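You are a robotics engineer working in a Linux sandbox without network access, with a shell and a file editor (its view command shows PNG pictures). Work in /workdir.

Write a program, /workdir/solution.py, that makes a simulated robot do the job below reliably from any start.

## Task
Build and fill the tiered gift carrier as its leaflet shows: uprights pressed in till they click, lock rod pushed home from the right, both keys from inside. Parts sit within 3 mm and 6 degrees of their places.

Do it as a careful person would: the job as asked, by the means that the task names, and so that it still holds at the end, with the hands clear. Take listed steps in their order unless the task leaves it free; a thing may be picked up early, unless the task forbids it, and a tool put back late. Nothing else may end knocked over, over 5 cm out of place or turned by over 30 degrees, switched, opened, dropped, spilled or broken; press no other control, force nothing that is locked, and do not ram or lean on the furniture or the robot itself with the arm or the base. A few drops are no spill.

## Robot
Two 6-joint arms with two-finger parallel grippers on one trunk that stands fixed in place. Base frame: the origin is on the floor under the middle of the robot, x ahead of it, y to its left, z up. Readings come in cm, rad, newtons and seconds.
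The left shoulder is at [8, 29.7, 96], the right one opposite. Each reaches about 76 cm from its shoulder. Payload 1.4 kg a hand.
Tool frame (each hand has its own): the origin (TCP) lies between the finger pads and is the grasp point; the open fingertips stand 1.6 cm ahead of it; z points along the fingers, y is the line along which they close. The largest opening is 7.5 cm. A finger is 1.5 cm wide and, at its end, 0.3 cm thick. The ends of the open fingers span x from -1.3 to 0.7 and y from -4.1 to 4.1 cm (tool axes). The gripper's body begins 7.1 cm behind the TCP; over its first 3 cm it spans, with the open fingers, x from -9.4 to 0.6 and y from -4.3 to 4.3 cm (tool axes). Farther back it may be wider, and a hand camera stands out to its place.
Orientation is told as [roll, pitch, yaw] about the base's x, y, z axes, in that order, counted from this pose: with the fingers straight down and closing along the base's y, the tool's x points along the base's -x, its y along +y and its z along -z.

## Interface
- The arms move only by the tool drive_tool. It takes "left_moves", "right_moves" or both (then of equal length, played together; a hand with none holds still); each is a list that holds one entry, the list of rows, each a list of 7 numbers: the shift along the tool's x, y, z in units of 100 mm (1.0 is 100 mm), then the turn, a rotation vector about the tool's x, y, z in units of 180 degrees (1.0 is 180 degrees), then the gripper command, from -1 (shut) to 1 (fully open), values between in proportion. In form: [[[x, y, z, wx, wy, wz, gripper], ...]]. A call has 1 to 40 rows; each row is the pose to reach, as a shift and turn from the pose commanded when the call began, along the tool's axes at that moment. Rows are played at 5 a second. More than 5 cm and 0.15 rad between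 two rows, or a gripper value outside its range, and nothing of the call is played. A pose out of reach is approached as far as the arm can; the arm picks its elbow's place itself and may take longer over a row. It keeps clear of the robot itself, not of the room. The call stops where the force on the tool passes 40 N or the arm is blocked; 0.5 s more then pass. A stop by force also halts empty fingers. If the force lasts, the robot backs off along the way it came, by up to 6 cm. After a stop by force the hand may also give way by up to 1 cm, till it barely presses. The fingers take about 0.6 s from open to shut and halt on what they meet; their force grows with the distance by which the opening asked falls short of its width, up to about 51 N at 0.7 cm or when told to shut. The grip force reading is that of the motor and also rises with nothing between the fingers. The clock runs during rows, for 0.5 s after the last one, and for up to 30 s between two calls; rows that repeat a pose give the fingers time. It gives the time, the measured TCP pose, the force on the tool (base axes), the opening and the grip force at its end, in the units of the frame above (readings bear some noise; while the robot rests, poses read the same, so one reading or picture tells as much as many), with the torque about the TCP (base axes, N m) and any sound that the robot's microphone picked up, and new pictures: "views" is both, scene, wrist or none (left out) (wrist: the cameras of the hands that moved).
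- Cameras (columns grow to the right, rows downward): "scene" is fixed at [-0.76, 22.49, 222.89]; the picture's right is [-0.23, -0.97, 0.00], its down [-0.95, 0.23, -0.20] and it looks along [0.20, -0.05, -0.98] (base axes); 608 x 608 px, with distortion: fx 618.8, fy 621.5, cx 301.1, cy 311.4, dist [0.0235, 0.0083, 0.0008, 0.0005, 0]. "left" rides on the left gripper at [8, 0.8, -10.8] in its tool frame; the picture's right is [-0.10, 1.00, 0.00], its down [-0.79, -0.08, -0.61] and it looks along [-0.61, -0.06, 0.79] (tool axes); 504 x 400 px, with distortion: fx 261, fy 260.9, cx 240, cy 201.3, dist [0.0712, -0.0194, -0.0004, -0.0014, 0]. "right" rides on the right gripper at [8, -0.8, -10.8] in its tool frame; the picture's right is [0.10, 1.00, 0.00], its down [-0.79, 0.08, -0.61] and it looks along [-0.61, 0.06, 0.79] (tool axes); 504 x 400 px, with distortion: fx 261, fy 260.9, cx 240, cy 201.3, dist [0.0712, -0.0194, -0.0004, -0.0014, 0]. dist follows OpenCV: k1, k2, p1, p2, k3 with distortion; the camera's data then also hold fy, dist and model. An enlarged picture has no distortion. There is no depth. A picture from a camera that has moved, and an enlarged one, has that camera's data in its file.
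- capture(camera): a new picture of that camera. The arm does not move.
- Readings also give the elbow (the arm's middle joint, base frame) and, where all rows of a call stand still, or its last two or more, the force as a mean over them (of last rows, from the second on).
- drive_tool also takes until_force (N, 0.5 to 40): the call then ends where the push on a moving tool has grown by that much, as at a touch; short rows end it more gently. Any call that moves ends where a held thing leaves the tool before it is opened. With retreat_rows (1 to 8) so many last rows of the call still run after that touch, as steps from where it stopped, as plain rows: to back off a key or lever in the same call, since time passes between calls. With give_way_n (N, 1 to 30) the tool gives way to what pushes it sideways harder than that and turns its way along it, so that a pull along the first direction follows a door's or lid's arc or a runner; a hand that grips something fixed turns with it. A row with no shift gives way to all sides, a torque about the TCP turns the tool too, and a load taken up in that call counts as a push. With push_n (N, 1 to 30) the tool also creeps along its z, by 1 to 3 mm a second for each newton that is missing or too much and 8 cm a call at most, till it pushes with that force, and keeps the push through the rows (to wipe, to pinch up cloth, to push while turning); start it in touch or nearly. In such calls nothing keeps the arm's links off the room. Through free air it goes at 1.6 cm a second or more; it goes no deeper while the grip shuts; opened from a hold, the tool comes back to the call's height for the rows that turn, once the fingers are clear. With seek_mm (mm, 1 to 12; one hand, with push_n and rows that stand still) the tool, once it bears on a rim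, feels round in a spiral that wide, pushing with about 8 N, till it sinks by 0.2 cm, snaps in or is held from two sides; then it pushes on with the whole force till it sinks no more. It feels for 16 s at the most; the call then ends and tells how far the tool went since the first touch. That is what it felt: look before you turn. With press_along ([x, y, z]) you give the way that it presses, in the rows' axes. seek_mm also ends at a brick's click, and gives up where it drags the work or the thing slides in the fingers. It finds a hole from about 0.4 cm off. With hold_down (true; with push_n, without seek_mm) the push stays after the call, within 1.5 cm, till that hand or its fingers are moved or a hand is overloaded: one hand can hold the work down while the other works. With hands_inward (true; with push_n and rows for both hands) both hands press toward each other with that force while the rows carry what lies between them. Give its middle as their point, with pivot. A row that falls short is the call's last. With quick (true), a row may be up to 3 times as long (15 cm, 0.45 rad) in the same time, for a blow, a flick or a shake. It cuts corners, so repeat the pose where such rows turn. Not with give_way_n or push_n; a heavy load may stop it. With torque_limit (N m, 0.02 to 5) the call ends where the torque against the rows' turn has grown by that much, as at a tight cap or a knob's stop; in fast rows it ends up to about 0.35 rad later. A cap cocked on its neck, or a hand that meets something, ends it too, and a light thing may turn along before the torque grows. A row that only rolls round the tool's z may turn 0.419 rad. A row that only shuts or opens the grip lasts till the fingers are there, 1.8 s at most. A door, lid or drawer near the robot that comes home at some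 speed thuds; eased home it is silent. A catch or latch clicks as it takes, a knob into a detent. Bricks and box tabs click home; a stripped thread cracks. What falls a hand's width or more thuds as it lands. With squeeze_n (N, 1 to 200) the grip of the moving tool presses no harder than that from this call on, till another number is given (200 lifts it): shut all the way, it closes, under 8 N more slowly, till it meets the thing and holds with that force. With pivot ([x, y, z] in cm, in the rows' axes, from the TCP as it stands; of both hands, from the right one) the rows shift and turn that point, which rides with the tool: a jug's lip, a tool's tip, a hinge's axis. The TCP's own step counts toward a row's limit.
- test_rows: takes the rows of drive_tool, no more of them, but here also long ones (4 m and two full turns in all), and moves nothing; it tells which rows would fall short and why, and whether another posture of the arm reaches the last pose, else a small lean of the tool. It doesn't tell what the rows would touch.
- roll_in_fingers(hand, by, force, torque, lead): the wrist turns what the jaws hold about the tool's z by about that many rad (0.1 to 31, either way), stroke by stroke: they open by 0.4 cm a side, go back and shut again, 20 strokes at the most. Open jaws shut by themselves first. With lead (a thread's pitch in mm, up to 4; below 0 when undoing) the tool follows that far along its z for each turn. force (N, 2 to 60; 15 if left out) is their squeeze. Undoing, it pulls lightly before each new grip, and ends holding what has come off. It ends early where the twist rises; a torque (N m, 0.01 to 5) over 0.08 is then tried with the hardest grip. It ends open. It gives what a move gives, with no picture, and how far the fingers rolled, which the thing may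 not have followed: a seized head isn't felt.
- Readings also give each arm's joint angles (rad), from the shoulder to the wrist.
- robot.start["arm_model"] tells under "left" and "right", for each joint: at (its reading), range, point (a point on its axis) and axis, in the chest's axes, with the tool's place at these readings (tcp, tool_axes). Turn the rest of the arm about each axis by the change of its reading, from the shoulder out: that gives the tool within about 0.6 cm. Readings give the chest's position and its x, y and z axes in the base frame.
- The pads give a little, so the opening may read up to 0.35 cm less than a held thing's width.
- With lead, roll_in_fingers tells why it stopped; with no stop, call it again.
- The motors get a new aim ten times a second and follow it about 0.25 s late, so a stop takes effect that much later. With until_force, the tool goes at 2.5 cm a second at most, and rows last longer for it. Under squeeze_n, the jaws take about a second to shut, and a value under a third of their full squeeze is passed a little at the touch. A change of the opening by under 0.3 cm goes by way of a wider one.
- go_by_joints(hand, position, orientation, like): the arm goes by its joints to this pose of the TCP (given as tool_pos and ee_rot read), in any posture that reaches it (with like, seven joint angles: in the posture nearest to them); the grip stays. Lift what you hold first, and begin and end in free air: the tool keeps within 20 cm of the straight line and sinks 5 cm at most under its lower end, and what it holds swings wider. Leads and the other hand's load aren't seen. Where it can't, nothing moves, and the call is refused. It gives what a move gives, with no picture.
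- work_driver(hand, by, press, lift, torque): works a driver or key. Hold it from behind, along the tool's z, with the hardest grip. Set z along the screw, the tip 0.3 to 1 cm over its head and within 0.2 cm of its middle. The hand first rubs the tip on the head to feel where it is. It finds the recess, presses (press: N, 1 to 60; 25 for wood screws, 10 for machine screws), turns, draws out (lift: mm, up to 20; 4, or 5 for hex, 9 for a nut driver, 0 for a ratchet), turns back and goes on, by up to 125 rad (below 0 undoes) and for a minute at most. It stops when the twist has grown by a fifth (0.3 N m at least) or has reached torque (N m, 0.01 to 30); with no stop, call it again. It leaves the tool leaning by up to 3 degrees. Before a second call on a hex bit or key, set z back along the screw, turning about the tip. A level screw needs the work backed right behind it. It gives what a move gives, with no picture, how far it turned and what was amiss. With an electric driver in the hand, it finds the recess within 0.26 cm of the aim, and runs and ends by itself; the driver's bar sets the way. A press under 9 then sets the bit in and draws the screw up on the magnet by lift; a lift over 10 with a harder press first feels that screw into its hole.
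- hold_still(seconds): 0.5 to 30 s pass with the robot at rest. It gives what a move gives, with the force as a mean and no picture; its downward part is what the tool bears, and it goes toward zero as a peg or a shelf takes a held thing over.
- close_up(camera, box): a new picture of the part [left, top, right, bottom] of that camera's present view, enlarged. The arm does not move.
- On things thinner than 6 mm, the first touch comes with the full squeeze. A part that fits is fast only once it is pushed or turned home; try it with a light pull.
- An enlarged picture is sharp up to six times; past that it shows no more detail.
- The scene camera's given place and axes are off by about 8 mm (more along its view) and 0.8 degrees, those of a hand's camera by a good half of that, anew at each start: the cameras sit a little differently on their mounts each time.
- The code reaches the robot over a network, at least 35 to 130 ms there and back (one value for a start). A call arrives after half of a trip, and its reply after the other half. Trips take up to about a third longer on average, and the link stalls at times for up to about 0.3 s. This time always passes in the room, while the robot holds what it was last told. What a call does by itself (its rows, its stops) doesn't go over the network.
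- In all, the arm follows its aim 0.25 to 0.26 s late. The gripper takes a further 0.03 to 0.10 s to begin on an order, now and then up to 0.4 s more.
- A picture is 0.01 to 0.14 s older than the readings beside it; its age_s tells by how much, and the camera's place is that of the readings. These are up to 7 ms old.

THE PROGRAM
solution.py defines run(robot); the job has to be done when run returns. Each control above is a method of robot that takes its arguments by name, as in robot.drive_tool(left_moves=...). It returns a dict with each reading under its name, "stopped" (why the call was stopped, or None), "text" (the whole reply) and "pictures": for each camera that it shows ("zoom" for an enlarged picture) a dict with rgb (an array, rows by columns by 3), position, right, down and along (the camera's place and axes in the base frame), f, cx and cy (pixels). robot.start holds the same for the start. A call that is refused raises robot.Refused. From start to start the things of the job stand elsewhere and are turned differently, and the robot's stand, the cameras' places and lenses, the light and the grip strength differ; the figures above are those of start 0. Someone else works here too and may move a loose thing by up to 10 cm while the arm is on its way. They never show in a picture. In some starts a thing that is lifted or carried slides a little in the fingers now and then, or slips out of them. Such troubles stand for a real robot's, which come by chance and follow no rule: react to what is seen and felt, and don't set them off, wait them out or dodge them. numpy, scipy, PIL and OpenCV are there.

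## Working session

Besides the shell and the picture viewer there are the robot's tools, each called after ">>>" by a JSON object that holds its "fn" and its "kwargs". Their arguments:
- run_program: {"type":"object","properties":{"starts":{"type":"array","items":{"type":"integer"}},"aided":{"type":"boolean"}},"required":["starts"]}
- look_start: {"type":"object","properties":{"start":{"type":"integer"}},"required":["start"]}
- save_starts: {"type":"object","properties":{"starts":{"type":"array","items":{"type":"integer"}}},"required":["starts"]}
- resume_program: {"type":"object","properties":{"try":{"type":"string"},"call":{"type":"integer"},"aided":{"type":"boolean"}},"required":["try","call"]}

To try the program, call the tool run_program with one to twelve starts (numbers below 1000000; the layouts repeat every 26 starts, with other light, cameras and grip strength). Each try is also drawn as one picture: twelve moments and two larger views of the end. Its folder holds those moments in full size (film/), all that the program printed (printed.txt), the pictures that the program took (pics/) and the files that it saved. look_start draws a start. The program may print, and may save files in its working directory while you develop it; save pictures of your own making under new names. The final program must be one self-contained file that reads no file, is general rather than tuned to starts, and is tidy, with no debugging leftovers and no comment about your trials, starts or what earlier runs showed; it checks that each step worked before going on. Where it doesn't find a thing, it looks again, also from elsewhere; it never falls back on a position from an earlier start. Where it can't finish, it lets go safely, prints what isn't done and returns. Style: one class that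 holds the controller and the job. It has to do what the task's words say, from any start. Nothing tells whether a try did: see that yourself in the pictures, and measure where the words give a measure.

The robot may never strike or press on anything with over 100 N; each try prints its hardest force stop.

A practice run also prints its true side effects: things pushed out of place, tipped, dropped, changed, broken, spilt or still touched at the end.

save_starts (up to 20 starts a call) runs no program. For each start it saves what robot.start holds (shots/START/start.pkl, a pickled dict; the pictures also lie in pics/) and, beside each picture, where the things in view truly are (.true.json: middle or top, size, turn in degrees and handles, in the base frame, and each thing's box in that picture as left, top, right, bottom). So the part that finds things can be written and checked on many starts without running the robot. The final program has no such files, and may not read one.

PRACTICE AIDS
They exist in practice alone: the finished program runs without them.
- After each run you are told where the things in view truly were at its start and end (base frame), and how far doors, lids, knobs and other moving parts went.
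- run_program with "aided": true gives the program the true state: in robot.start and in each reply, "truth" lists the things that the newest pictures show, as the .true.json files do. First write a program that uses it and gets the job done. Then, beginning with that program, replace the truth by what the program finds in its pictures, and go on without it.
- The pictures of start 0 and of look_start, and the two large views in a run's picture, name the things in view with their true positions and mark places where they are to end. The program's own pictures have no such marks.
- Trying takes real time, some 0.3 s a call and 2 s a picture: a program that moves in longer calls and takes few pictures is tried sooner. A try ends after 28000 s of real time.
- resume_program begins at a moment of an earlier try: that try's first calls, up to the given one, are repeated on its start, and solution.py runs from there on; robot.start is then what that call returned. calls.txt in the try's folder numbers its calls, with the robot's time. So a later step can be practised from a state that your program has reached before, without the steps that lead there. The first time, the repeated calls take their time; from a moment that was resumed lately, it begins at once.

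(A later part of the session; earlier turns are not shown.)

View /workdir/tmp/a.jpg

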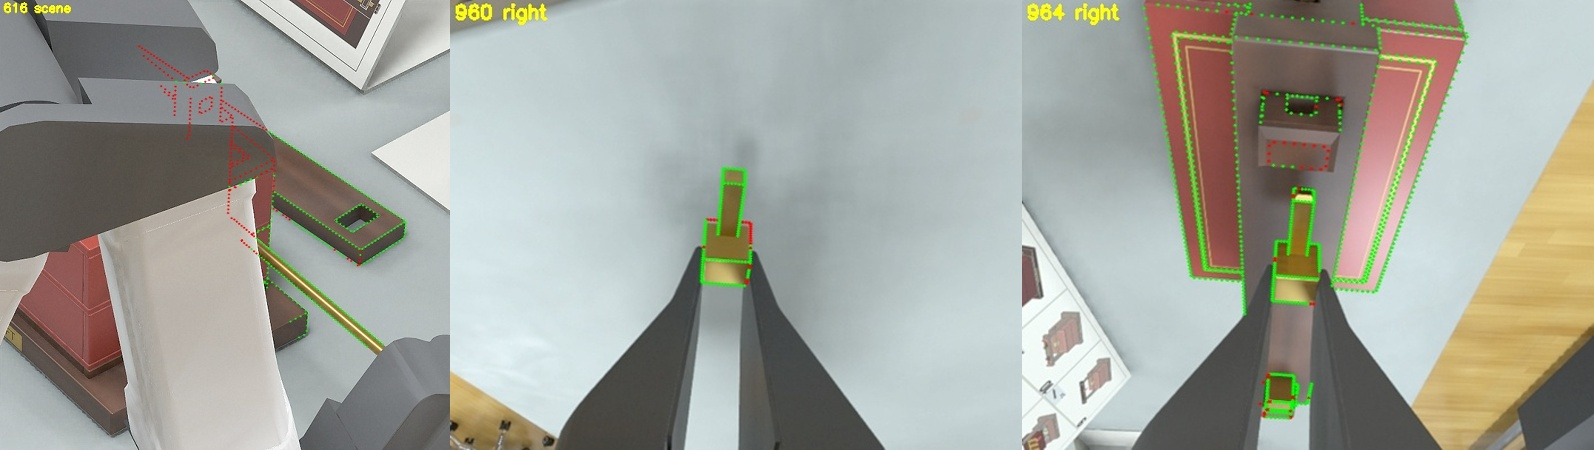

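```bash
cd /workdir; cat mk.sh; wc -l src/*; cat src/a_math.py src/b_shapes.py
```

```text
#!/bin/bash
# mk.sh -> development build; mk.sh final -> the plain program
cd /workdir; cat src/[a-z]_*.py > solution.py
[ "$1" = final ] || printf "\n\nexec(compile(open('/workdir/dev/addon.py').read(), 'addon', 'exec'))\n" >> solution.py
python3 -m pyflakes solution.py 2>/dev/null; python3 -c "compile(open('solution.py').read(),'s','exec')"; wc -l solution.py
    92 src/a_math.py
   121 src/b_shapes.py
   241 src/c_parts.py
   213 src/d_fit.py
   104 src/e_arm.py
   121 src/e_find.py
   198 src/f_class.py
   185 src/g_motion.py
   185 src/h_vision.py
   200 src/i_plan.py
   555 src/j_job.py
  2215 total
import math
from contextlib import suppress
from itertools import product
from types import SimpleNamespace as Record

import cv2
import numpy as np
from scipy.spatial import ConvexHull
from scipy.spatial.transform import Rotation

X, Y, Z = np.eye(3)
DEG = math.pi / 180
DOWN = np.diag([-1.0, 1.0, -1.0])


# ---------------------------------------------------------------- poses (4 x 4, cm)

def turn(vector):
    return cv2.Rodrigues(np.asarray(vector, float))[0]


def turn_of(matrix):
    return Rotation.from_matrix(matrix[:3, :3]).as_rotvec()


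def pose(position=(0, 0, 0), rotation=None):
    result = np.eye(4)
    result[:3, 3] = position
    if rotation is not None:
        result[:3, :3] = rotation
    return result


def flat(x, y, z, yaw=0.0):
    return pose((x, y, z), turn(Z * yaw))


def yaw_of(frame):
    return math.atan2(frame[1, 0], frame[0, 0])


def inverse(frame):
    return pose(-frame[:3, :3].T @ frame[:3, 3], frame[:3, :3].T)


def apply(frame, points):
    return np.asarray(points, float) @ frame[:3, :3].T + frame[:3, 3]


def shifted(frame, shift):
    return pose(frame[:3, 3] + shift, frame[:3, :3])


def blend(first, second, share):
    swing = turn(share * turn_of(second[:3, :3] @ first[:3, :3].T))
    return pose(first[:3, 3] + share * (second[:3, 3] - first[:3, 3]), swing @ first[:3, :3])


def apart(first, second):
    """Distance and angle between two poses."""
    return (np.linalg.norm(first[:3, 3] - second[:3, 3]),
            np.linalg.norm(turn_of(first[:3, :3].T @ second[:3, :3])))


def screw(twist):
    """The rigid motion of a twist (velocity at the origin, then turn)."""
    shift, spin = twist[:3], twist[3:]
    once = np.cross(spin, shift)
    return pose(shift + once / 2 + np.cross(spin, once) / 6, turn(spin))


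def carried(frame):
    """The matrix that takes twists in a frame's own axes into the outer ones."""
    axes = frame[:3, :3]
    return np.block([[axes, np.cross(frame[:3, 3], axes.T).T], [np.zeros((3, 3)), axes]])


def freedom(frame, shifts, turns):
    """Twists (columns) of one standard deviation along and about the axes of a frame."""
    axes, pivot = frame[:3, :3].T, frame[:3, 3]
    columns = [np.r_[axis * size, 0, 0, 0] for axis, size in zip(axes, np.broadcast_to(shifts, 3)) if size]
    columns += [np.r_[np.cross(pivot, axis), axis] * size * DEG
                for axis, size in zip(axes, np.broadcast_to(turns, 3)) if size]
    return np.array(columns).T


def among(thing, others):
    return any(thing is other for other in others)


def unit(vector):
    return np.asarray(vector, float) / np.linalg.norm(vector)


# ---------------------------------------------------------------- shapes: convex solids and the edges that a camera sees

def corners(low, high):
    return np.array([(x, y, z) for x in (low[0], high[0]) for y in (low[1], high[1]) for z in (low[2], high[2])], float)


def planes_of(points):
    """The faces of the convex hull as rows (normal, offset), negative inside."""
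    return np.unique(np.round(ConvexHull(points).equations, 5), axis=0)


def box_edges(low, high, leave=()):
    """Edges of a box as (start, end, normal, normal, sharp), without those of the faces to leave."""
    edges = []
    for along in range(3):
        u, v = (along + 1) % 3, (along + 2) % 3
        for side_u in (-1, 1):
            for side_v in (-1, 1):
                first, second = side_u * np.eye(3)[u], side_v * np.eye(3)[v]
                if any(first @ face > 0.5 or second @ face > 0.5 for face in leave):
                    continue
                start = np.where(first + second > 0, high, low).astype(float)
                end = start.copy()
                end[along] = high[along]
                edges.append((start, end, first, second, True))
    return edges


def outline(points, normal):
    """A closed line on a face."""
    return [(a, b, normal, normal, True) for a, b in zip(points, np.roll(points, -1, axis=0))]


def rectangle(centre, u, v, normal):
    centre = np.asarray(centre, float)
    return outline(np.array([centre - u - v, centre + u - v, centre + u + v, centre - u + v]), normal)


def ring(centre, axis, radius, sides=32):
    u = unit(np.cross(axis, Y if abs(axis[1]) < 0.9 else Z))
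    angles = np.arange(sides)[:, None] * 2 * math.pi / sides
    return np.asarray(centre, float) + radius * (np.cos(angles) * u + np.sin(angles) * np.cross(axis, u))


def drum_edges(start, end, radius, rims=True, end_radius=None):
    """Rims of a cylinder or cone, and its side lines, which show only where they bound it."""
    start, end = np.asarray(start, float), np.asarray(end, float)
    axis = unit(end - start)
    rays = ring((0, 0, 0), axis, 1.0)
    rings = start + radius * rays, end + (end_radius or radius) * rays
    sides = rays + np.roll(rays, -1, axis=0)
    sides /= np.linalg.norm(sides, axis=1)[:, None]
    edges = [(a, b, n, m, False) for a, b, n, m in zip(*rings, sides, np.roll(sides, 1, axis=0))]
    for points, face in zip(rings, (-axis, axis)) if rims else ():
        edges += [(a, b, face, n, True) for a, b, n in zip(points, np.roll(points, -1, axis=0), sides)]
    return edges


def drum(start, end, radius):
    axis = unit(np.subtract(end, start))
    return np.vstack([ring(start, axis, radius, 10), ring(end, axis, radius, 10)])


def skin_of(solid, spacing):
    """Points spread over the surface of a convex solid."""
    points = []
    for a, b, c in solid[ConvexHull(solid).simplices]:
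        count = math.ceil(3 * max(np.linalg.norm(side) for side in (a - b, b - c, c - a)) / spacing)
        u, v = (grid.ravel() for grid in np.meshgrid(*[np.linspace(0, 1, count + 1)] * 2))
        points.append((a + u[:, None] * (b - a) + v[:, None] * (c - a))[u + v <= 1.001])
    points = np.vstack(points)
    points = points[np.argsort(-np.linalg.norm(points - solid.mean(0), axis=1))]
    return points[np.unique(np.round(points / spacing), axis=0, return_index=True)[1]]


def gap_to(points, bodies, limit=2.5):
    """For each point, a lower bound of its distance to the bodies (shape, pose), up to the limit."""
    gaps = np.full(len(points), limit)
    for shape, frame in bodies:
        offsets = points - apply(frame, shape.middle)
        near = np.flatnonzero(np.einsum('ij,ij->i', offsets, offsets) < (shape.radius + limit) ** 2)
        if len(near):
            local = apply(inverse(frame), points[near]).T
            for planes in shape.solids:
                gaps[near] = np.minimum(gaps[near], (planes[:, :3] @ local + planes[:, 3:]).max(0))
    return gaps


def skins(bodies):
    return np.vstack([apply(frame, shape.skin) for shape, frame in bodies] + [np.zeros((0, 3))])


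def gap_between(movers, bodies):
    """The clearance between two sets of bodies."""
    points, others = skins(movers), skins(bodies)
    others = others[((others > points.min(0) - 1) & (others < points.max(0) + 1)).all(1)]
    return min(gap_to(points, bodies).min(), gap_to(others, movers).min(initial=9))


def make_shape(solids, edges, spacing=0.35, grain=1.0, clarity=1.0, label=None):
    """Solids (corner lists) hide things and are kept clear of; edges are cut into sample points.

    `clarity` is the share of the edges that a picture can be expected to show; `label` is a corner of the print on its top.
    """
    rows = []
    for start, end, first, second, sharp in edges:
        length = np.linalg.norm(end - start)
        count = max(1, round(length / spacing + 0.013))
        step = (end - start) / count
        rows += [np.r_[start + step * (k + 0.5), step, first, second, sharp] for k in range(count)]
    rows = np.array(rows).reshape(-1, 13)
    hull = np.vstack(solids)
    middle = (hull.min(0) + hull.max(0)) / 2
    if label:
        label = np.array(list(product(np.linspace(-1, 1, 12), np.linspace(-1, 1, 24), [1]))) * label
    return Record(solids=[planes_of(solid) for solid in solids], pieces=solids, hull=hull, middle=middle,
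                  skin=np.vstack([skin_of(solid, grain) for solid in solids]) if grain else hull,
                  radius=np.linalg.norm(hull - middle, axis=1).max(), points=rows[:, :3], steps=rows[:, 3:6],
                  normals=(rows[:, 6:9], rows[:, 9:12]), sharp=rows[:, 12] > 0, clarity=clarity, label=label)
```

```bash
cd /workdir; cat src/c_parts.py src/d_fit.py
```

```text
# ---------------------------------------------------------------- the parts and the robot's hand (cm)

def frame_solids(bottom, top):
    """The four walls of a tier."""
    return [corners((-8, -6, bottom), (8, -5.55, top)), corners((-8, 5.55, bottom), (8, 6, top)),
            corners((-8, -6, bottom), (-7.55, 6, top)), corners((7.55, -6, bottom), (8, 6, top))]


def base_shape():
    slab = (-10.7, -6.6, 0.27), (10.7, 6.6, 1.8)
    edges = box_edges(*slab) + box_edges((-8, -6, 1.8), (8, 6, 2.39))
    for level in (1.8, 2.39):
        edges += rectangle((0, 0, level), X * 7.55, Y * 5.55, Z)
    for side in (-1, 1):
        edges += rectangle((side * 8.7, 0, 1.8), X * 0.615, Y * 1.26, Z)
    return make_shape([corners(*slab)] + frame_solids(1.8, 2.39), edges)


def tray_shape(hollows):
    edges = box_edges((-8, -6, 0.62), (8, 6, 4.48)) + hollows
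    for level in (1.79, 4.48):
        edges += rectangle((0, 0, level), X * 7.55, Y * 5.55, Z)
    return make_shape([corners((-7.5, -5.5, 0), (7.5, 5.5, 1.79))] + frame_solids(0.62, 4.48), edges)


def round_tray_shape():
    wells = [ring((x, y, 1.79), Z, 2.18) for x in (-3.6, 3.6) for y in (-2.6, 2.6)]
    return tray_shape([edge for well in wells for edge in outline(well, Z)])


def slotted_tray_shape():
    return tray_shape([edge for x in (-4.6, 0, 4.6) for edge in rectangle((x, 0, 1.79), X * 1.575, Y * 4.285, Z)])


def lid_shape():
    plate, knob = ((-8, -6, 0.62), (8, 6, 1.17)), ((-1.39, -1.18, 1.17), (1.39, 1.18, 3.38))
    edges = box_edges(*plate) + box_edges(*knob)
    for inset in (0.885, 1.065):
        edges += rectangle((0, 0, 1.17), X * (8 - inset), Y * (6 - inset), Z)
    for side in (-1, 1):
        edges += rectangle((side * 1.39, 0, 2.28), Y * 0.5, Z * 0.5, side * X)
    return make_shape([corners(*plate), corners(*knob)], edges)


def upright_shape():
    """The origin is on the lower shoulder; z runs up its length and x through its holes."""
    body = (-0.6, -1.8, 0), (0.6, 1.8, 14.72)
    foot = (-0.6, -1.21, -1.09), (0.6, 1.21, 0)
    head = (-0.6, -0.99, 14.72), (0.6, 0.99, 17.31)
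    edges = [edge for box in (body, foot, head) for edge in box_edges(*box, leave=(Z, -Z))]
    edges += rectangle((0, 0, -1.24), X * 0.45, Y * 1.06, -Z) + rectangle((0, 0, 17.56), X * 0.35, Y * 0.74, Z)
    for side in (-1, 1):
        for level, half in ((10.1, 0.425), (16.3, 0.38)):
            edges += rectangle((side * 0.6, 0, level), Y * half, Z * half, side * X)
        for level, inner, face in ((0, 1.21, -Z), (14.72, 0.99, Z)):
            outer = np.array([0.6, side * 1.8, level])
            edges.append((outer, outer - 1.2 * X, face, side * Y, True))
            edges += [(np.array([x, side * inner, level]), np.array([x, side * 1.8, level]), face, X * x / 0.6, True)
                      for x in (-0.6, 0.6)]
    return make_shape([corners(*body), corners(*foot), corners(*head)], edges, 0.25)


def bar_shape():
    plank = (-10.7, -1.8, 0), (10.7, 1.8, 1.2)
    holes = [edge for x in (-8.7, 8.7) for edge in rectangle((x, 0, 1.2), X * 0.665, Y * 1.05, Z)]
    solids = [corners((left, -1.8, 0), (right, 1.8, 1.2)) for left, right in ((-10.7, -9.37), (-8.03, 8.03), (9.37, 10.7))]
    solids += [corners((x - 0.67, y, 0), (x + 0.67, y + 0.75, 1.2)) for x in (-8.7, 8.7) for y in (-1.8, 1.05)]
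    return make_shape(solids, box_edges(*plank) + holes, 0.25)


def key_shape():
    """The origin is under the head's shoulder; the shank points along x."""
    head, shank = ((-1.16, -0.7, 0), (0, 0.7, 1.6)), ((0, -0.3, 0.03), (2.07, 0.3, 0.63))
    return make_shape([corners(*head), corners(*shank)], box_edges(*head) + box_edges(*shank, leave=(-X,)), 0.1, 0.5)


def rod_shape():
    """The origin is on the axis at the head's shoulder; the tip points along -x."""
    neck, tip, head = -18.95 * X, -19.45 * X, (0.15 * X, 1.9 * X)
    edges = drum_edges(0 * X, neck, 0.29, False) + drum_edges(neck, tip, 0.29, False, 0.08) + drum_edges(*head, 0.75)
    return make_shape([drum(0 * X, neck, 0.27), drum(*head, 0.73)], edges, 0.2, clarity=0.75)


def tin_shape():
    edges = drum_edges(0.15 * Z, 2.5 * Z, 2.09)
    edges += [edge for radius in (1.575, 1.695) for edge in outline(ring(2.6 * Z, Z, radius), Z)]
    return make_shape([drum(0 * Z, 2.5 * Z, 2.07)], edges, label=(1.0, 1.0, 2.6))


def finger_shape():
    brick = (-1.47, -4.17, 0.03), (1.47, 4.17, 2.16)
    return make_shape([corners(*brick)], box_edges(*brick), 0.2, label=(0.85, 3.2, 2.2))


def jaw_shape(side):
    """One finger of a gripper in the tool frame, with its pad at y = 0."""
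    def placed(points):
        return np.array(points, float) * (1, side, 1)

    back = placed([(0.65, 0.3, 1.57), (0.65, 0.77, -1.07), (0.65, 2.3, -4.76)])
    slope = placed([(0.65, 0, 1.57), (-0.6, 0, 1.57), (-5.16, 0.19, -3.6)])
    tip = placed([(0.65, 0.03, 1.6), (0.65, 0.27, 1.6)])
    edges = [(a, b, X, X, True) for a, b in ((back[0], back[1]), (back[1], back[2]), (tip[0], tip[1]))]
    edges += [(a, b, -side * Y, -side * Y, True) for a, b in zip(slope, slope[1:])]
    point = [(x, y, 1.58) for x in (-0.58, 0.62) for y in (0.02, 0.28)]
    knee = [(x, y, -1.0) for x in (-2.8, 0.62) for y in (0.12, 0.72)]
    root = [(x, y, z) for x, z in ((-6.1, -4.7), (0.62, -4.7)) for y in (0.25, 2.25)]
    solids = [placed(point + knee), placed(knee + root), placed(corners((-9.4, 0.2, -6.2), (0.62, 2.6, -4.75)))]
    return make_shape(solids, edges, 0.12, 0.9)


def palm_shape():
    camera = apply(pose((8.8, 0, -12.55), turn(-Y * 37.6 * DEG)), corners((-1.3, -2.1, -1.3), (1.3, 2.1, 1.3)))
    return make_shape([corners((-9.4, -4.4, -8.8), (0.7, 4.4, -6.1)), corners((-9.3, -2.9, -14.7), (-1.5, 2.9, -8.8)),
                       corners((-1.5, -0.9, -13.3), (8, 0.9, -12.3)), camera], [], grain=1.6)


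def forearm_shape():
    """The origin is at the elbow, where two cheeks make the link wider; z points to the knuckle."""
    return make_shape([corners((-5.5, -5.6, -5), (4.5, 5.6, 14)), corners((-5, -4, 14), (3.5, 4, 29))], [], grain=3.0)


def wrist_shape():
    """The origin is where the last two axes meet; z points to the knuckle and x to the motor that stands out ahead."""
    knuckle, motor = drum((0, -3.6, 7.4), (0, 3.6, 7.4), 3.4), drum((3.5, 0, 0), (9.4, 0, 0), 3.3)
    bracket = np.vstack([corners((0, -2.6, 5), (3.5, 2.6, 9.5)), corners((3.5, -2.6, 0), (8.5, 2.6, 3))])
    return make_shape([knuckle, motor, bracket, corners((-3.4, -3.6, -3.6), (3.5, 3.6, 3.6))], [], grain=2.0)


def block(low, high, grain=3.0):
    return make_shape([corners(low, high)], [], grain=grain)


# ---------------------------------------------------------------- the kinds of parts and the ways to hold them

TIP = 1.6  # how far the fingertips stand ahead of the grasp point
EYE = np.array([8, 0, -10.8])  # where a hand's camera sits
TILTS = np.arange(-54, 55, 6) * DEG


def resting(points, rotation):
    """The pose of a body that lies on the plane z = 0, its footprint centred on the origin."""
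    hull = points @ rotation.T
    return pose(np.r_[-(hull.min(0) + hull.max(0))[:2] / 2, max(0, -hull[:, 2].min())], rotation)


def grips_of(rest, holds, tilts=TILTS, steep=0.0):
    """Tool poses in the part's frame, for holds (x, y, lowest height, heading of the jaws, width, cost) as it rests.

    `steep` is the cost of tilts at which the hand's camera sees the part only from its end.
    """
    grips = []
    for (x, y, floor, heading, width, cost), side, tilt in product(holds, (0, math.pi), tilts):
        axes = turn(Z * (heading + side - math.pi / 2)) @ turn(-Y * tilt) @ DOWN
        tip = np.r_[(x, y) + 0.4 * axes[:2, 2], floor + 0.65 * abs(math.sin(tilt))]
        cost += 0.5 * (tilt - 15 * DEG) ** 2 + steep * np.clip(tilt / (18 * DEG) - 1.4, 0, 1.2) ** 2
        grips.append(Record(tool=inverse(rest) @ pose(tip - TIP * axes[:, 2], axes), width=width, cost=cost))
    return grips


def flips_of(shape, holds):
    """Tool poses from all around the jaws' axis, for holds (point, axis, width); the tips stay within the part's bounds."""
    grips, faces = [], np.vstack([np.eye(3), -np.eye(3)])
    for (point, axis, width), side, quarter, angle in product(holds, (1, -1), range(4), (0, 15, 30, 39, 45, 51, 60, 75)):
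        ahead = turn(axis * (90 * quarter + angle) * DEG) @ np.roll(axis, 1)
        axes = np.array([np.cross(side * axis, ahead), side * axis, ahead]).T
        room = ((shape.hull - point) @ faces.T).max(0) - 0.15 - 0.65 * np.abs(faces @ axes[:, 0])
        depth = (room / np.maximum(faces @ ahead, 1e-3))[faces @ ahead > 0.3].min(initial=0.5)
        grips.append(Record(tool=pose(point + (depth - TIP) * ahead, axes), width=width, cost=0.0))
    return grips


def leaned(tools, widths, lean):
    """Tool poses (..., 4, 4) tipped so that one jaw is lower, and raised so that it comes no lower than before."""
    axes = np.cross(Z, tools[..., :3, 1])
    swing = Rotation.from_rotvec(lean * axes.reshape(-1, 3)).as_matrix().reshape(*axes.shape, 3)
    pivots = tools[..., :3, 3] + (TIP - 0.5) * tools[..., :3, 2]
    result = tools.copy()
    result[..., :3, :3] = swing @ tools[..., :3, :3]
    result[..., :3, 3] = pivots - (TIP - 0.5) * result[..., :3, 2]
    result[..., 2, 3] += (widths / 2 + 0.3) * abs(math.sin(lean)) - 0.5 * (1 - math.cos(lean))
    return result


def make_kind(shape, colours, holds, turns=2, axis=Z, rotation=np.eye(3), squeeze=200, tilts=TILTS, steep=0.0, leans=(),
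              pushes=(), play=(0.06, 0.5), engaged=0.3, haze=0.0, upsets=(), flips=()):
    """A kind of part. It looks the same in so many `turns` about its `axis`, and rests on the table in this `rotation`.

    `play` is how far (cm, degrees) it can move in its place, and `engaged` how near to there it may be let go.
    `haze` is the doubt (cm) about its distance from a hand's camera that comes from judging that by its size.
    After a fall it may rest in one of the `upsets` (quarter turns); the `flips` are the holds that turn it back.
    """
    rest = resting(shape.hull, rotation)
    rests = [rest] + [resting(shape.points, turn(quarters * math.pi / 2)) for quarters in upsets]
    twins = [pose(rotation=turn(axis * 2 * math.pi * k / turns)) for k in range(turns)]
    grips = [grip for grip in grips_of(rest, holds, tilts, steep)
             if gap_to(apply(grip.tool, [EYE]), [(shape, np.eye(4))], 9)[0] > 3.5]
    return Record(shape=shape, colours=colours, rest=rest, grips=grips, twins=twins, squeeze=squeeze, play=play,
                  even=turns > 1 and abs((rotation @ axis)[2]) > 0.9, pushes=grips_of(rest, pushes), haze=haze,
                  leans=np.r_[0, leans, np.negative(leans)] * DEG, engaged=engaged, rests=rests, flips=flips_of(shape, flips))


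def rest_of(kind, frame):
    return max(kind.rests, key=lambda rest: rest[2, :3] @ frame[2, :3])


def all_kinds():
    along, across = 0.0, math.pi / 2
    walls = [(x, -5.775, 2.7, across, 0.45, 0.02 * x * x) for x in (-4, -2, 0, 2, 4)]
    walls += [(7.775, y, 2.7, along, 0.45, 1.0) for y in (-3.9, 3.9)]
    return dict(
        base=make_kind(base_shape(), ['wood'], []),
        round=make_kind(round_tray_shape(), ['red', 'gold'], walls),
        slotted=make_kind(slotted_tray_shape(), ['red', 'gold'], walls),
        lid=make_kind(lid_shape(), ['red', 'gold'], [(0, 0, 1.6, across, 2.36, 0), (0, 0, 1.6, along, 2.78, 0)]),
        bar=make_kind(
            bar_shape(), ['wood'],
            [(x, 0, 0.12, across, 3.6, 0.015 * x * x) for x in (0, 3, 6, 8, 9.5)] + [(10.03, 0, 0.2, along, 1.33, 2.0)],
            leans=(5, 10, 15), play=(0.04, 0.3), engaged=0.8),
        upright=make_kind(
            upright_shape(), ['wood'], [(x, 0, 0.12, across, 3.6, 0.02 * (x + 1.5) ** 2) for x in (-4, -1.5, 1, 3.5)],
            rotation=turn(Y * math.pi / 2), tilts=np.r_[-48:-20:3, 21:49:3] * DEG, play=(0.03, 0.3), engaged=0.9),
        rod=make_kind(
            rod_shape(), ['gold', 'wood'], [(9.75, 0, 0.12, across, 1.45, 0), (7.0, 0, 0.1, across, 0.58, 1.0)],
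            turns=24, axis=X, rotation=turn(-Y * 1.35 * DEG), leans=(7, 14, 21, 28), play=(0.08, 0.3), engaged=0.6,
            pushes=[(11.3, 0, 0.1, heading, 0, 0) for heading in (along, across)], haze=0.15),
        finger=make_kind(
            finger_shape(), None, [(0, y, 1.25, along, 2.97, 0.05 * y * y) for y in (0, 2)],
            squeeze=25, steep=1.5, leans=(7, 12), play=(0.06, 1), engaged=0.4, haze=0.2,
            upsets=(X, Y, 2 * Y), flips=[((0, 2.9, 1.1), X, 2.97), ((0, 2.9, 1.1), Z, 2.15)]),
        tin=make_kind(
            tin_shape(), None, [(0, 0, 1.35, along, 4.18, 0), (0, 0, 1.65, along, 4.18, 0.4)],
            turns=24, squeeze=25, steep=1.0, leans=(6, 10), engaged=0.5, haze=0.12,
            upsets=(X, 2 * X), flips=[((0, 0, 1.3), X, 4.18)]),
        key=make_kind(
            key_shape(), ['gold'], [(-1.05, 0, 0.4, across, 1.4, 0), (-1.04, 0, 0.8, along, 1.16, 1.5)],
            turns=1, squeeze=25, play=(0.06, 2), engaged=0.2, haze=0.2,
            pushes=[(-2.3, 0, 0.55, heading * DEG, 0, 0) for heading in range(0, 180, 30)],
            upsets=(X, -X, -Y, 2 * X), flips=[((-0.58, 0, 0.8), Y, 1.4), ((-0.58, 0, 0.8), Z, 1.6)]))


# ---------------------------------------------------------------- fitting shapes to pictures

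BINS = 8


def camera_frame(picture):
    axes = np.array([picture['right'], picture['down'], picture['along']], float).T
    return pose(picture['position'], Rotation.from_matrix(axes).as_matrix())


def lens_of(picture):
    return Record(f=picture['f'], centre=np.array([picture['cx'], picture['cy']]),
                  size=np.array(np.shape(picture['rgb'])[1::-1]))


def make_view(picture, frame):
    """A picture with its camera and its colour gradients."""
    rgb = np.asarray(picture['rgb'])
    tone = cv2.GaussianBlur(np.log(rgb.astype(np.float32) + 25), (0, 0), 0.9)
    return Record(rgb=rgb, tone=tone, frame=frame, maps={}, **vars(lens_of(picture)),
                  slopes=[cv2.Sobel(tone, cv2.CV_32F, dx, 1 - dx, scale=1 / 8) for dx in (1, 0)])


def project(view, points):
    local = apply(inverse(view.frame), points)
    return view.f * local[..., :2] / np.maximum(local[..., 2:], 0.5) + view.centre, local[..., 2]


def in_picture(view, points, margin=3):
    pixels, depth = project(view, points)
    return (depth > 3) & (pixels > margin).all(-1) & (pixels < view.size - 1 - margin).all(-1)


def pixel_rates(view, points):
    """How the points' pixels move (n, 2, 6) under a twist."""
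    local = apply(inverse(view.frame), points)
    axes = view.frame[:3, :3].T
    shift = view.f / local[:, 2, None, None] * (axes[:2] - (local[:, :2] / local[:, 2:])[..., None] * axes[2])
    return np.concatenate([shift, np.cross(points[:, None], shift)], axis=2)


def hidden(eye, points, bodies):
    """Which points lie behind one of the bodies (shape, pose), seen from the eye; its own housing aside."""
    result = np.zeros(len(points), bool)
    for shape, frame in bodies:
        back = inverse(frame)
        start = apply(back, eye)
        rays = apply(back, points) - start
        reach = np.clip(rays @ (shape.middle - start) / (rays * rays).sum(1), 0, 1)
        near = np.flatnonzero(np.linalg.norm(start + reach[:, None] * rays - shape.middle, axis=1) < shape.radius)
        for planes in shape.solids if len(near) else ():
            heights = planes[:, :3] @ start + planes[:, 3] + 0.02
            if heights.max() > 2.5:
                rates = rays[near] @ planes[:, :3].T + 1e-9
                cuts = -heights / rates
                enters, leaves = np.where(rates < 0, cuts, 0).max(1), np.where(rates > 0, cuts, 1).min(1)
                result[near] |= np.maximum(enters, 0) < np.minimum(leaves, 1)
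    return result


def visible_edges(view, bodies, others, margin=3):
    """Samples of the bodies' edges that the view shows, each weighted by its length in the picture."""
    eye, found = view.frame[:3, 3], [np.zeros((0, 7))]
    for number, (shape, frame) in enumerate(bodies):
        sight = apply(inverse(frame), eye) - shape.points
        sight /= np.linalg.norm(sight, axis=1)[:, None]
        first, second = ((normal * sight).sum(1) for normal in shape.normals)
        shown = np.where(shape.sharp, np.maximum(first, second) > 0.12, first * second < 0)
        shown &= np.abs((shape.steps * sight).sum(1)) < 0.997 * np.linalg.norm(shape.steps, axis=1)
        found.append(np.c_[apply(frame, shape.points[shown]), shape.steps[shown] @ frame[:3, :3].T,
                           np.full(shown.sum(), number)])
    found = np.vstack(found)
    found = found[in_picture(view, found[:, :3], margin)]
    found = found[~hidden(eye, found[:, :3], list(bodies) + list(others))]
    rates = pixel_rates(view, found[:, :3])
    along = (rates[..., :3] @ found[:, 3:6, None])[..., 0]
    lengths = np.linalg.norm(along, axis=1)
    return Record(points=found[:, :3], pixels=project(view, found[:, :3])[0], rates=rates, owner=found[:, 6].astype(int),
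                  normals=along[:, ::-1] * (-1, 1) / lengths[:, None], weight=np.minimum(lengths / 4, 1))


def edge_maps(view, blur):
    """Per direction, how much edge lies within about `blur` pixels of each place."""
    if 'sharp' not in view.maps:
        gx, gy = view.slopes
        xx, xy, yy = (cv2.GaussianBlur(cv2.transform(a * b, np.ones((1, 3), np.float32)), (0, 0), 0.8)
                      for a, b in ((gx, gx), (gx, gy), (gy, gy)))
        view.maps['sharp'] = []
        for angle in np.arange(BINS) * math.pi / BINS:
            c, s = math.cos(angle), math.sin(angle)
            across = np.sqrt(np.maximum(c * c * xx + 2 * c * s * xy + s * s * yy, 0))
            along = np.sqrt(np.maximum(xx + yy - across * across, 0))
            excess = np.maximum(across - 2 * along, 0) ** 2
            view.maps['sharp'].append(excess / (excess + 0.04 ** 2))
    if blur not in view.maps:
        step = max(1, blur // 2)
        maps = []
        for sharp in view.maps['sharp']:
            small = cv2.resize(sharp, None, fx=1 / step, fy=1 / step, interpolation=cv2.INTER_AREA)
            near, around = (cv2.GaussianBlur(small, (0, 0), size / step) for size in (blur, 2 * blur + 3))
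            maps.append(np.pad((near - 0.7 * around) * math.hypot(1, blur / 1.5), 1))
        view.maps[blur] = np.array(maps), step
    return view.maps[blur]


def edge_steps(view, edges, reach):
    """For each sample, the distance along its normal to the likeliest edge, and that edge's strength."""
    offsets = np.arange(-math.ceil(2 * reach) - 1, math.ceil(2 * reach) + 1.1, 0.5)
    normals, sums = edges.normals[:, None], 0
    for side in (-2, 0, 2):
        spots = edges.pixels[:, None] + offsets[:, None] * normals + side * normals[..., ::-1] * (1, -1)
        sums = sums + sum(cv2.remap(slope, spots.astype(np.float32), None, cv2.INTER_CUBIC) * normals[..., k, None]
                          for k, slope in enumerate(view.slopes))
    strength = np.linalg.norm(sums, axis=2) / 3
    before, here, after = strength[:, :-2], strength[:, 1:-1], strength[:, 2:]
    worth = ((here > before) & (here >= after)) * here / (here + 0.1) * np.exp(-0.5 * (offsets[1:-1] / reach) ** 2)
    rows, best = np.arange(len(worth)), worth.argmax(1)
    before, here, after = before[rows, best], here[rows, best], after[rows, best]
    steps = offsets[1:-1][best] + 0.25 * (after - before) / np.maximum(2 * here - before - after, 1e-9)
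    return steps, here ** 2 / (here ** 2 + 0.025 ** 2) * (worth.max(1) > 0)


def search(view, bodies, twists, others):
    """Likely values of the freedoms, best first, from a swarm that settles on ever sharper edge maps."""
    random = np.random.default_rng(0)
    edges = visible_edges(view, bodies, others, -20)
    keep = np.argsort(random.random(len(edges.owner)) / edges.weight)[:300]
    if len(keep) < 8:
        return []
    rates = edges.rates[keep] @ twists[edges.owner[keep]]
    gains, axes = np.linalg.svd(rates.reshape(2 * len(keep), -1) / math.sqrt(len(keep)), full_matrices=False)[1:]
    count = min(7, (gains > 0.8).sum())
    if not count:
        return []
    gains, axes = gains[:count], axes[:count]
    rates, pixels = (rates @ axes.T).astype(np.float32), edges.pixels[keep].astype(np.float32)
    bins = np.round(np.arctan2(*edges.normals[keep].T[::-1]) / math.pi * BINS).astype(np.int32) % BINS

    def leaders(swarm, blur, number, gap):
        maps, step = edge_maps(view, blur)
        columns, rows = (np.clip((pixels[:, k] + 0.5 + swarm.astype(np.float32) @ rates[:, k].T) / step + 1,
                                 0, maps.shape[2 - k] - 1).astype(np.int32) for k in (0, 1))
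        scores = maps.ravel()[(bins * maps.shape[1] + rows) * maps.shape[2] + columns].mean(1)
        order = swarm[np.argsort(0.003 * (swarm ** 2).sum(1) - scores)[:600]]
        free, chosen = np.ones(len(order), bool), []
        while free.any() and len(chosen) < number:
            chosen.append(free.argmax())
            free &= np.linalg.norm((order - order[chosen[-1]]) * gains, axis=1) > gap
        return order[chosen]

    size = int(np.clip(150 * np.prod(np.maximum(gains / 2, 1)), 300, 1500))
    swarm = random.normal(size=(3 * size, count)) * 1.2
    for blur in [blur for blur in (16, 8, 4, 2) if blur <= max(2, gains[0] / 3)] + [1]:
        for spread in (1.2, 0.6):
            best = leaders(swarm, blur, 40, 0.7 * blur)
            noise = random.normal(size=(size, count)) * np.minimum(spread * blur / gains, 0.6) / math.sqrt(count / 3)
            parents = random.integers(len(best), size=size) * random.integers(1, 3, size) // 2
            swarm = np.vstack([best, best[parents] + noise])
    return list(leaders(swarm, 1, 3, 3.0) @ axes)


def settle(view, posed, twists, others, values, heeded):
    """Draw the bodies' edges onto those of the picture, starting from these values of the freedoms."""
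    for reach in (3.0, 2.0, 1.5, 1.5):
        edges = visible_edges(view, posed(values), others)
        if len(edges.owner) < 8:
            return None
        rows = (edges.normals[:, None] @ edges.rates @ twists[edges.owner])[:, 0]
        steps, trust = edge_steps(view, edges, reach)
        amounts = np.bincount(edges.owner, edges.weight, len(twists))
        share = trust * edges.weight * (heeded / (1 + amounts / 60))[edges.owner]
        change = np.zeros(len(values))
        for _ in range(4):
            weights = share / (1 + ((steps - rows @ change) / (0.6 * reach)) ** 2) ** 2
            information = rows.T @ (rows * weights[:, None]) + np.eye(len(values))
            change = np.linalg.solve(information, rows.T @ (weights * steps) - values)
        values = values + change
    support = np.bincount(edges.owner, edges.weight * trust * (np.abs(steps - rows @ change) < 1.5), len(twists))
    return Record(values=values, spread=np.linalg.inv(information), amounts=amounts,
                  matches=support / np.maximum(amounts, 5),
                  merit=support.sum() / (amounts.sum() + 10) - 0.003 * values @ values / len(twists))


def fit(view, posed, twists, others=(), least=0.0):
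    """The values of the freedoms (each of unit variance) that lay the bodies' edges best on the view; or None.

    posed(values) gives the bodies (shape, pose), and twists (body, 6, freedom) how they move with the values.
    A long way that ends in a middling fit is searched anew from there. Bodies that match less than `least` have no say.
    """
    def middles(values):
        return project(view, np.array([apply(frame, shape.middle) for shape, frame in posed(values)]))[0]

    start, best = np.zeros(twists.shape[2]), None
    for scale in (1.0, 0.5, 0.25):
        guesses = [start + scale * values for values in search(view, posed(start), scale * twists, others)] + [start]
        results = [best] + [settle(view, posed, twists, others, values, 1.0) for values in guesses]
        best = max((result for result in results if result), key=lambda result: result.merit, default=None)
        if best is None or best.amounts.sum() < 150 or not 0.4 < best.merit < 0.88:
            break
        start = best.values
        if np.abs(middles(start) - middles(0 * start)).max() < 6:
            break
    if best and best.matches.min() < least:
        return settle(view, posed, twists, others, best.values, best.matches >= least)
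    return best


def fit_alone(view, shape, frame, twists, others=()):
    """The pose of one body that fits the view best."""
    result = fit(view, lambda values: [(shape, screw(twists @ values) @ frame)], twists[None], others)
    return screw(twists @ result.values) @ frame if result else frame
```

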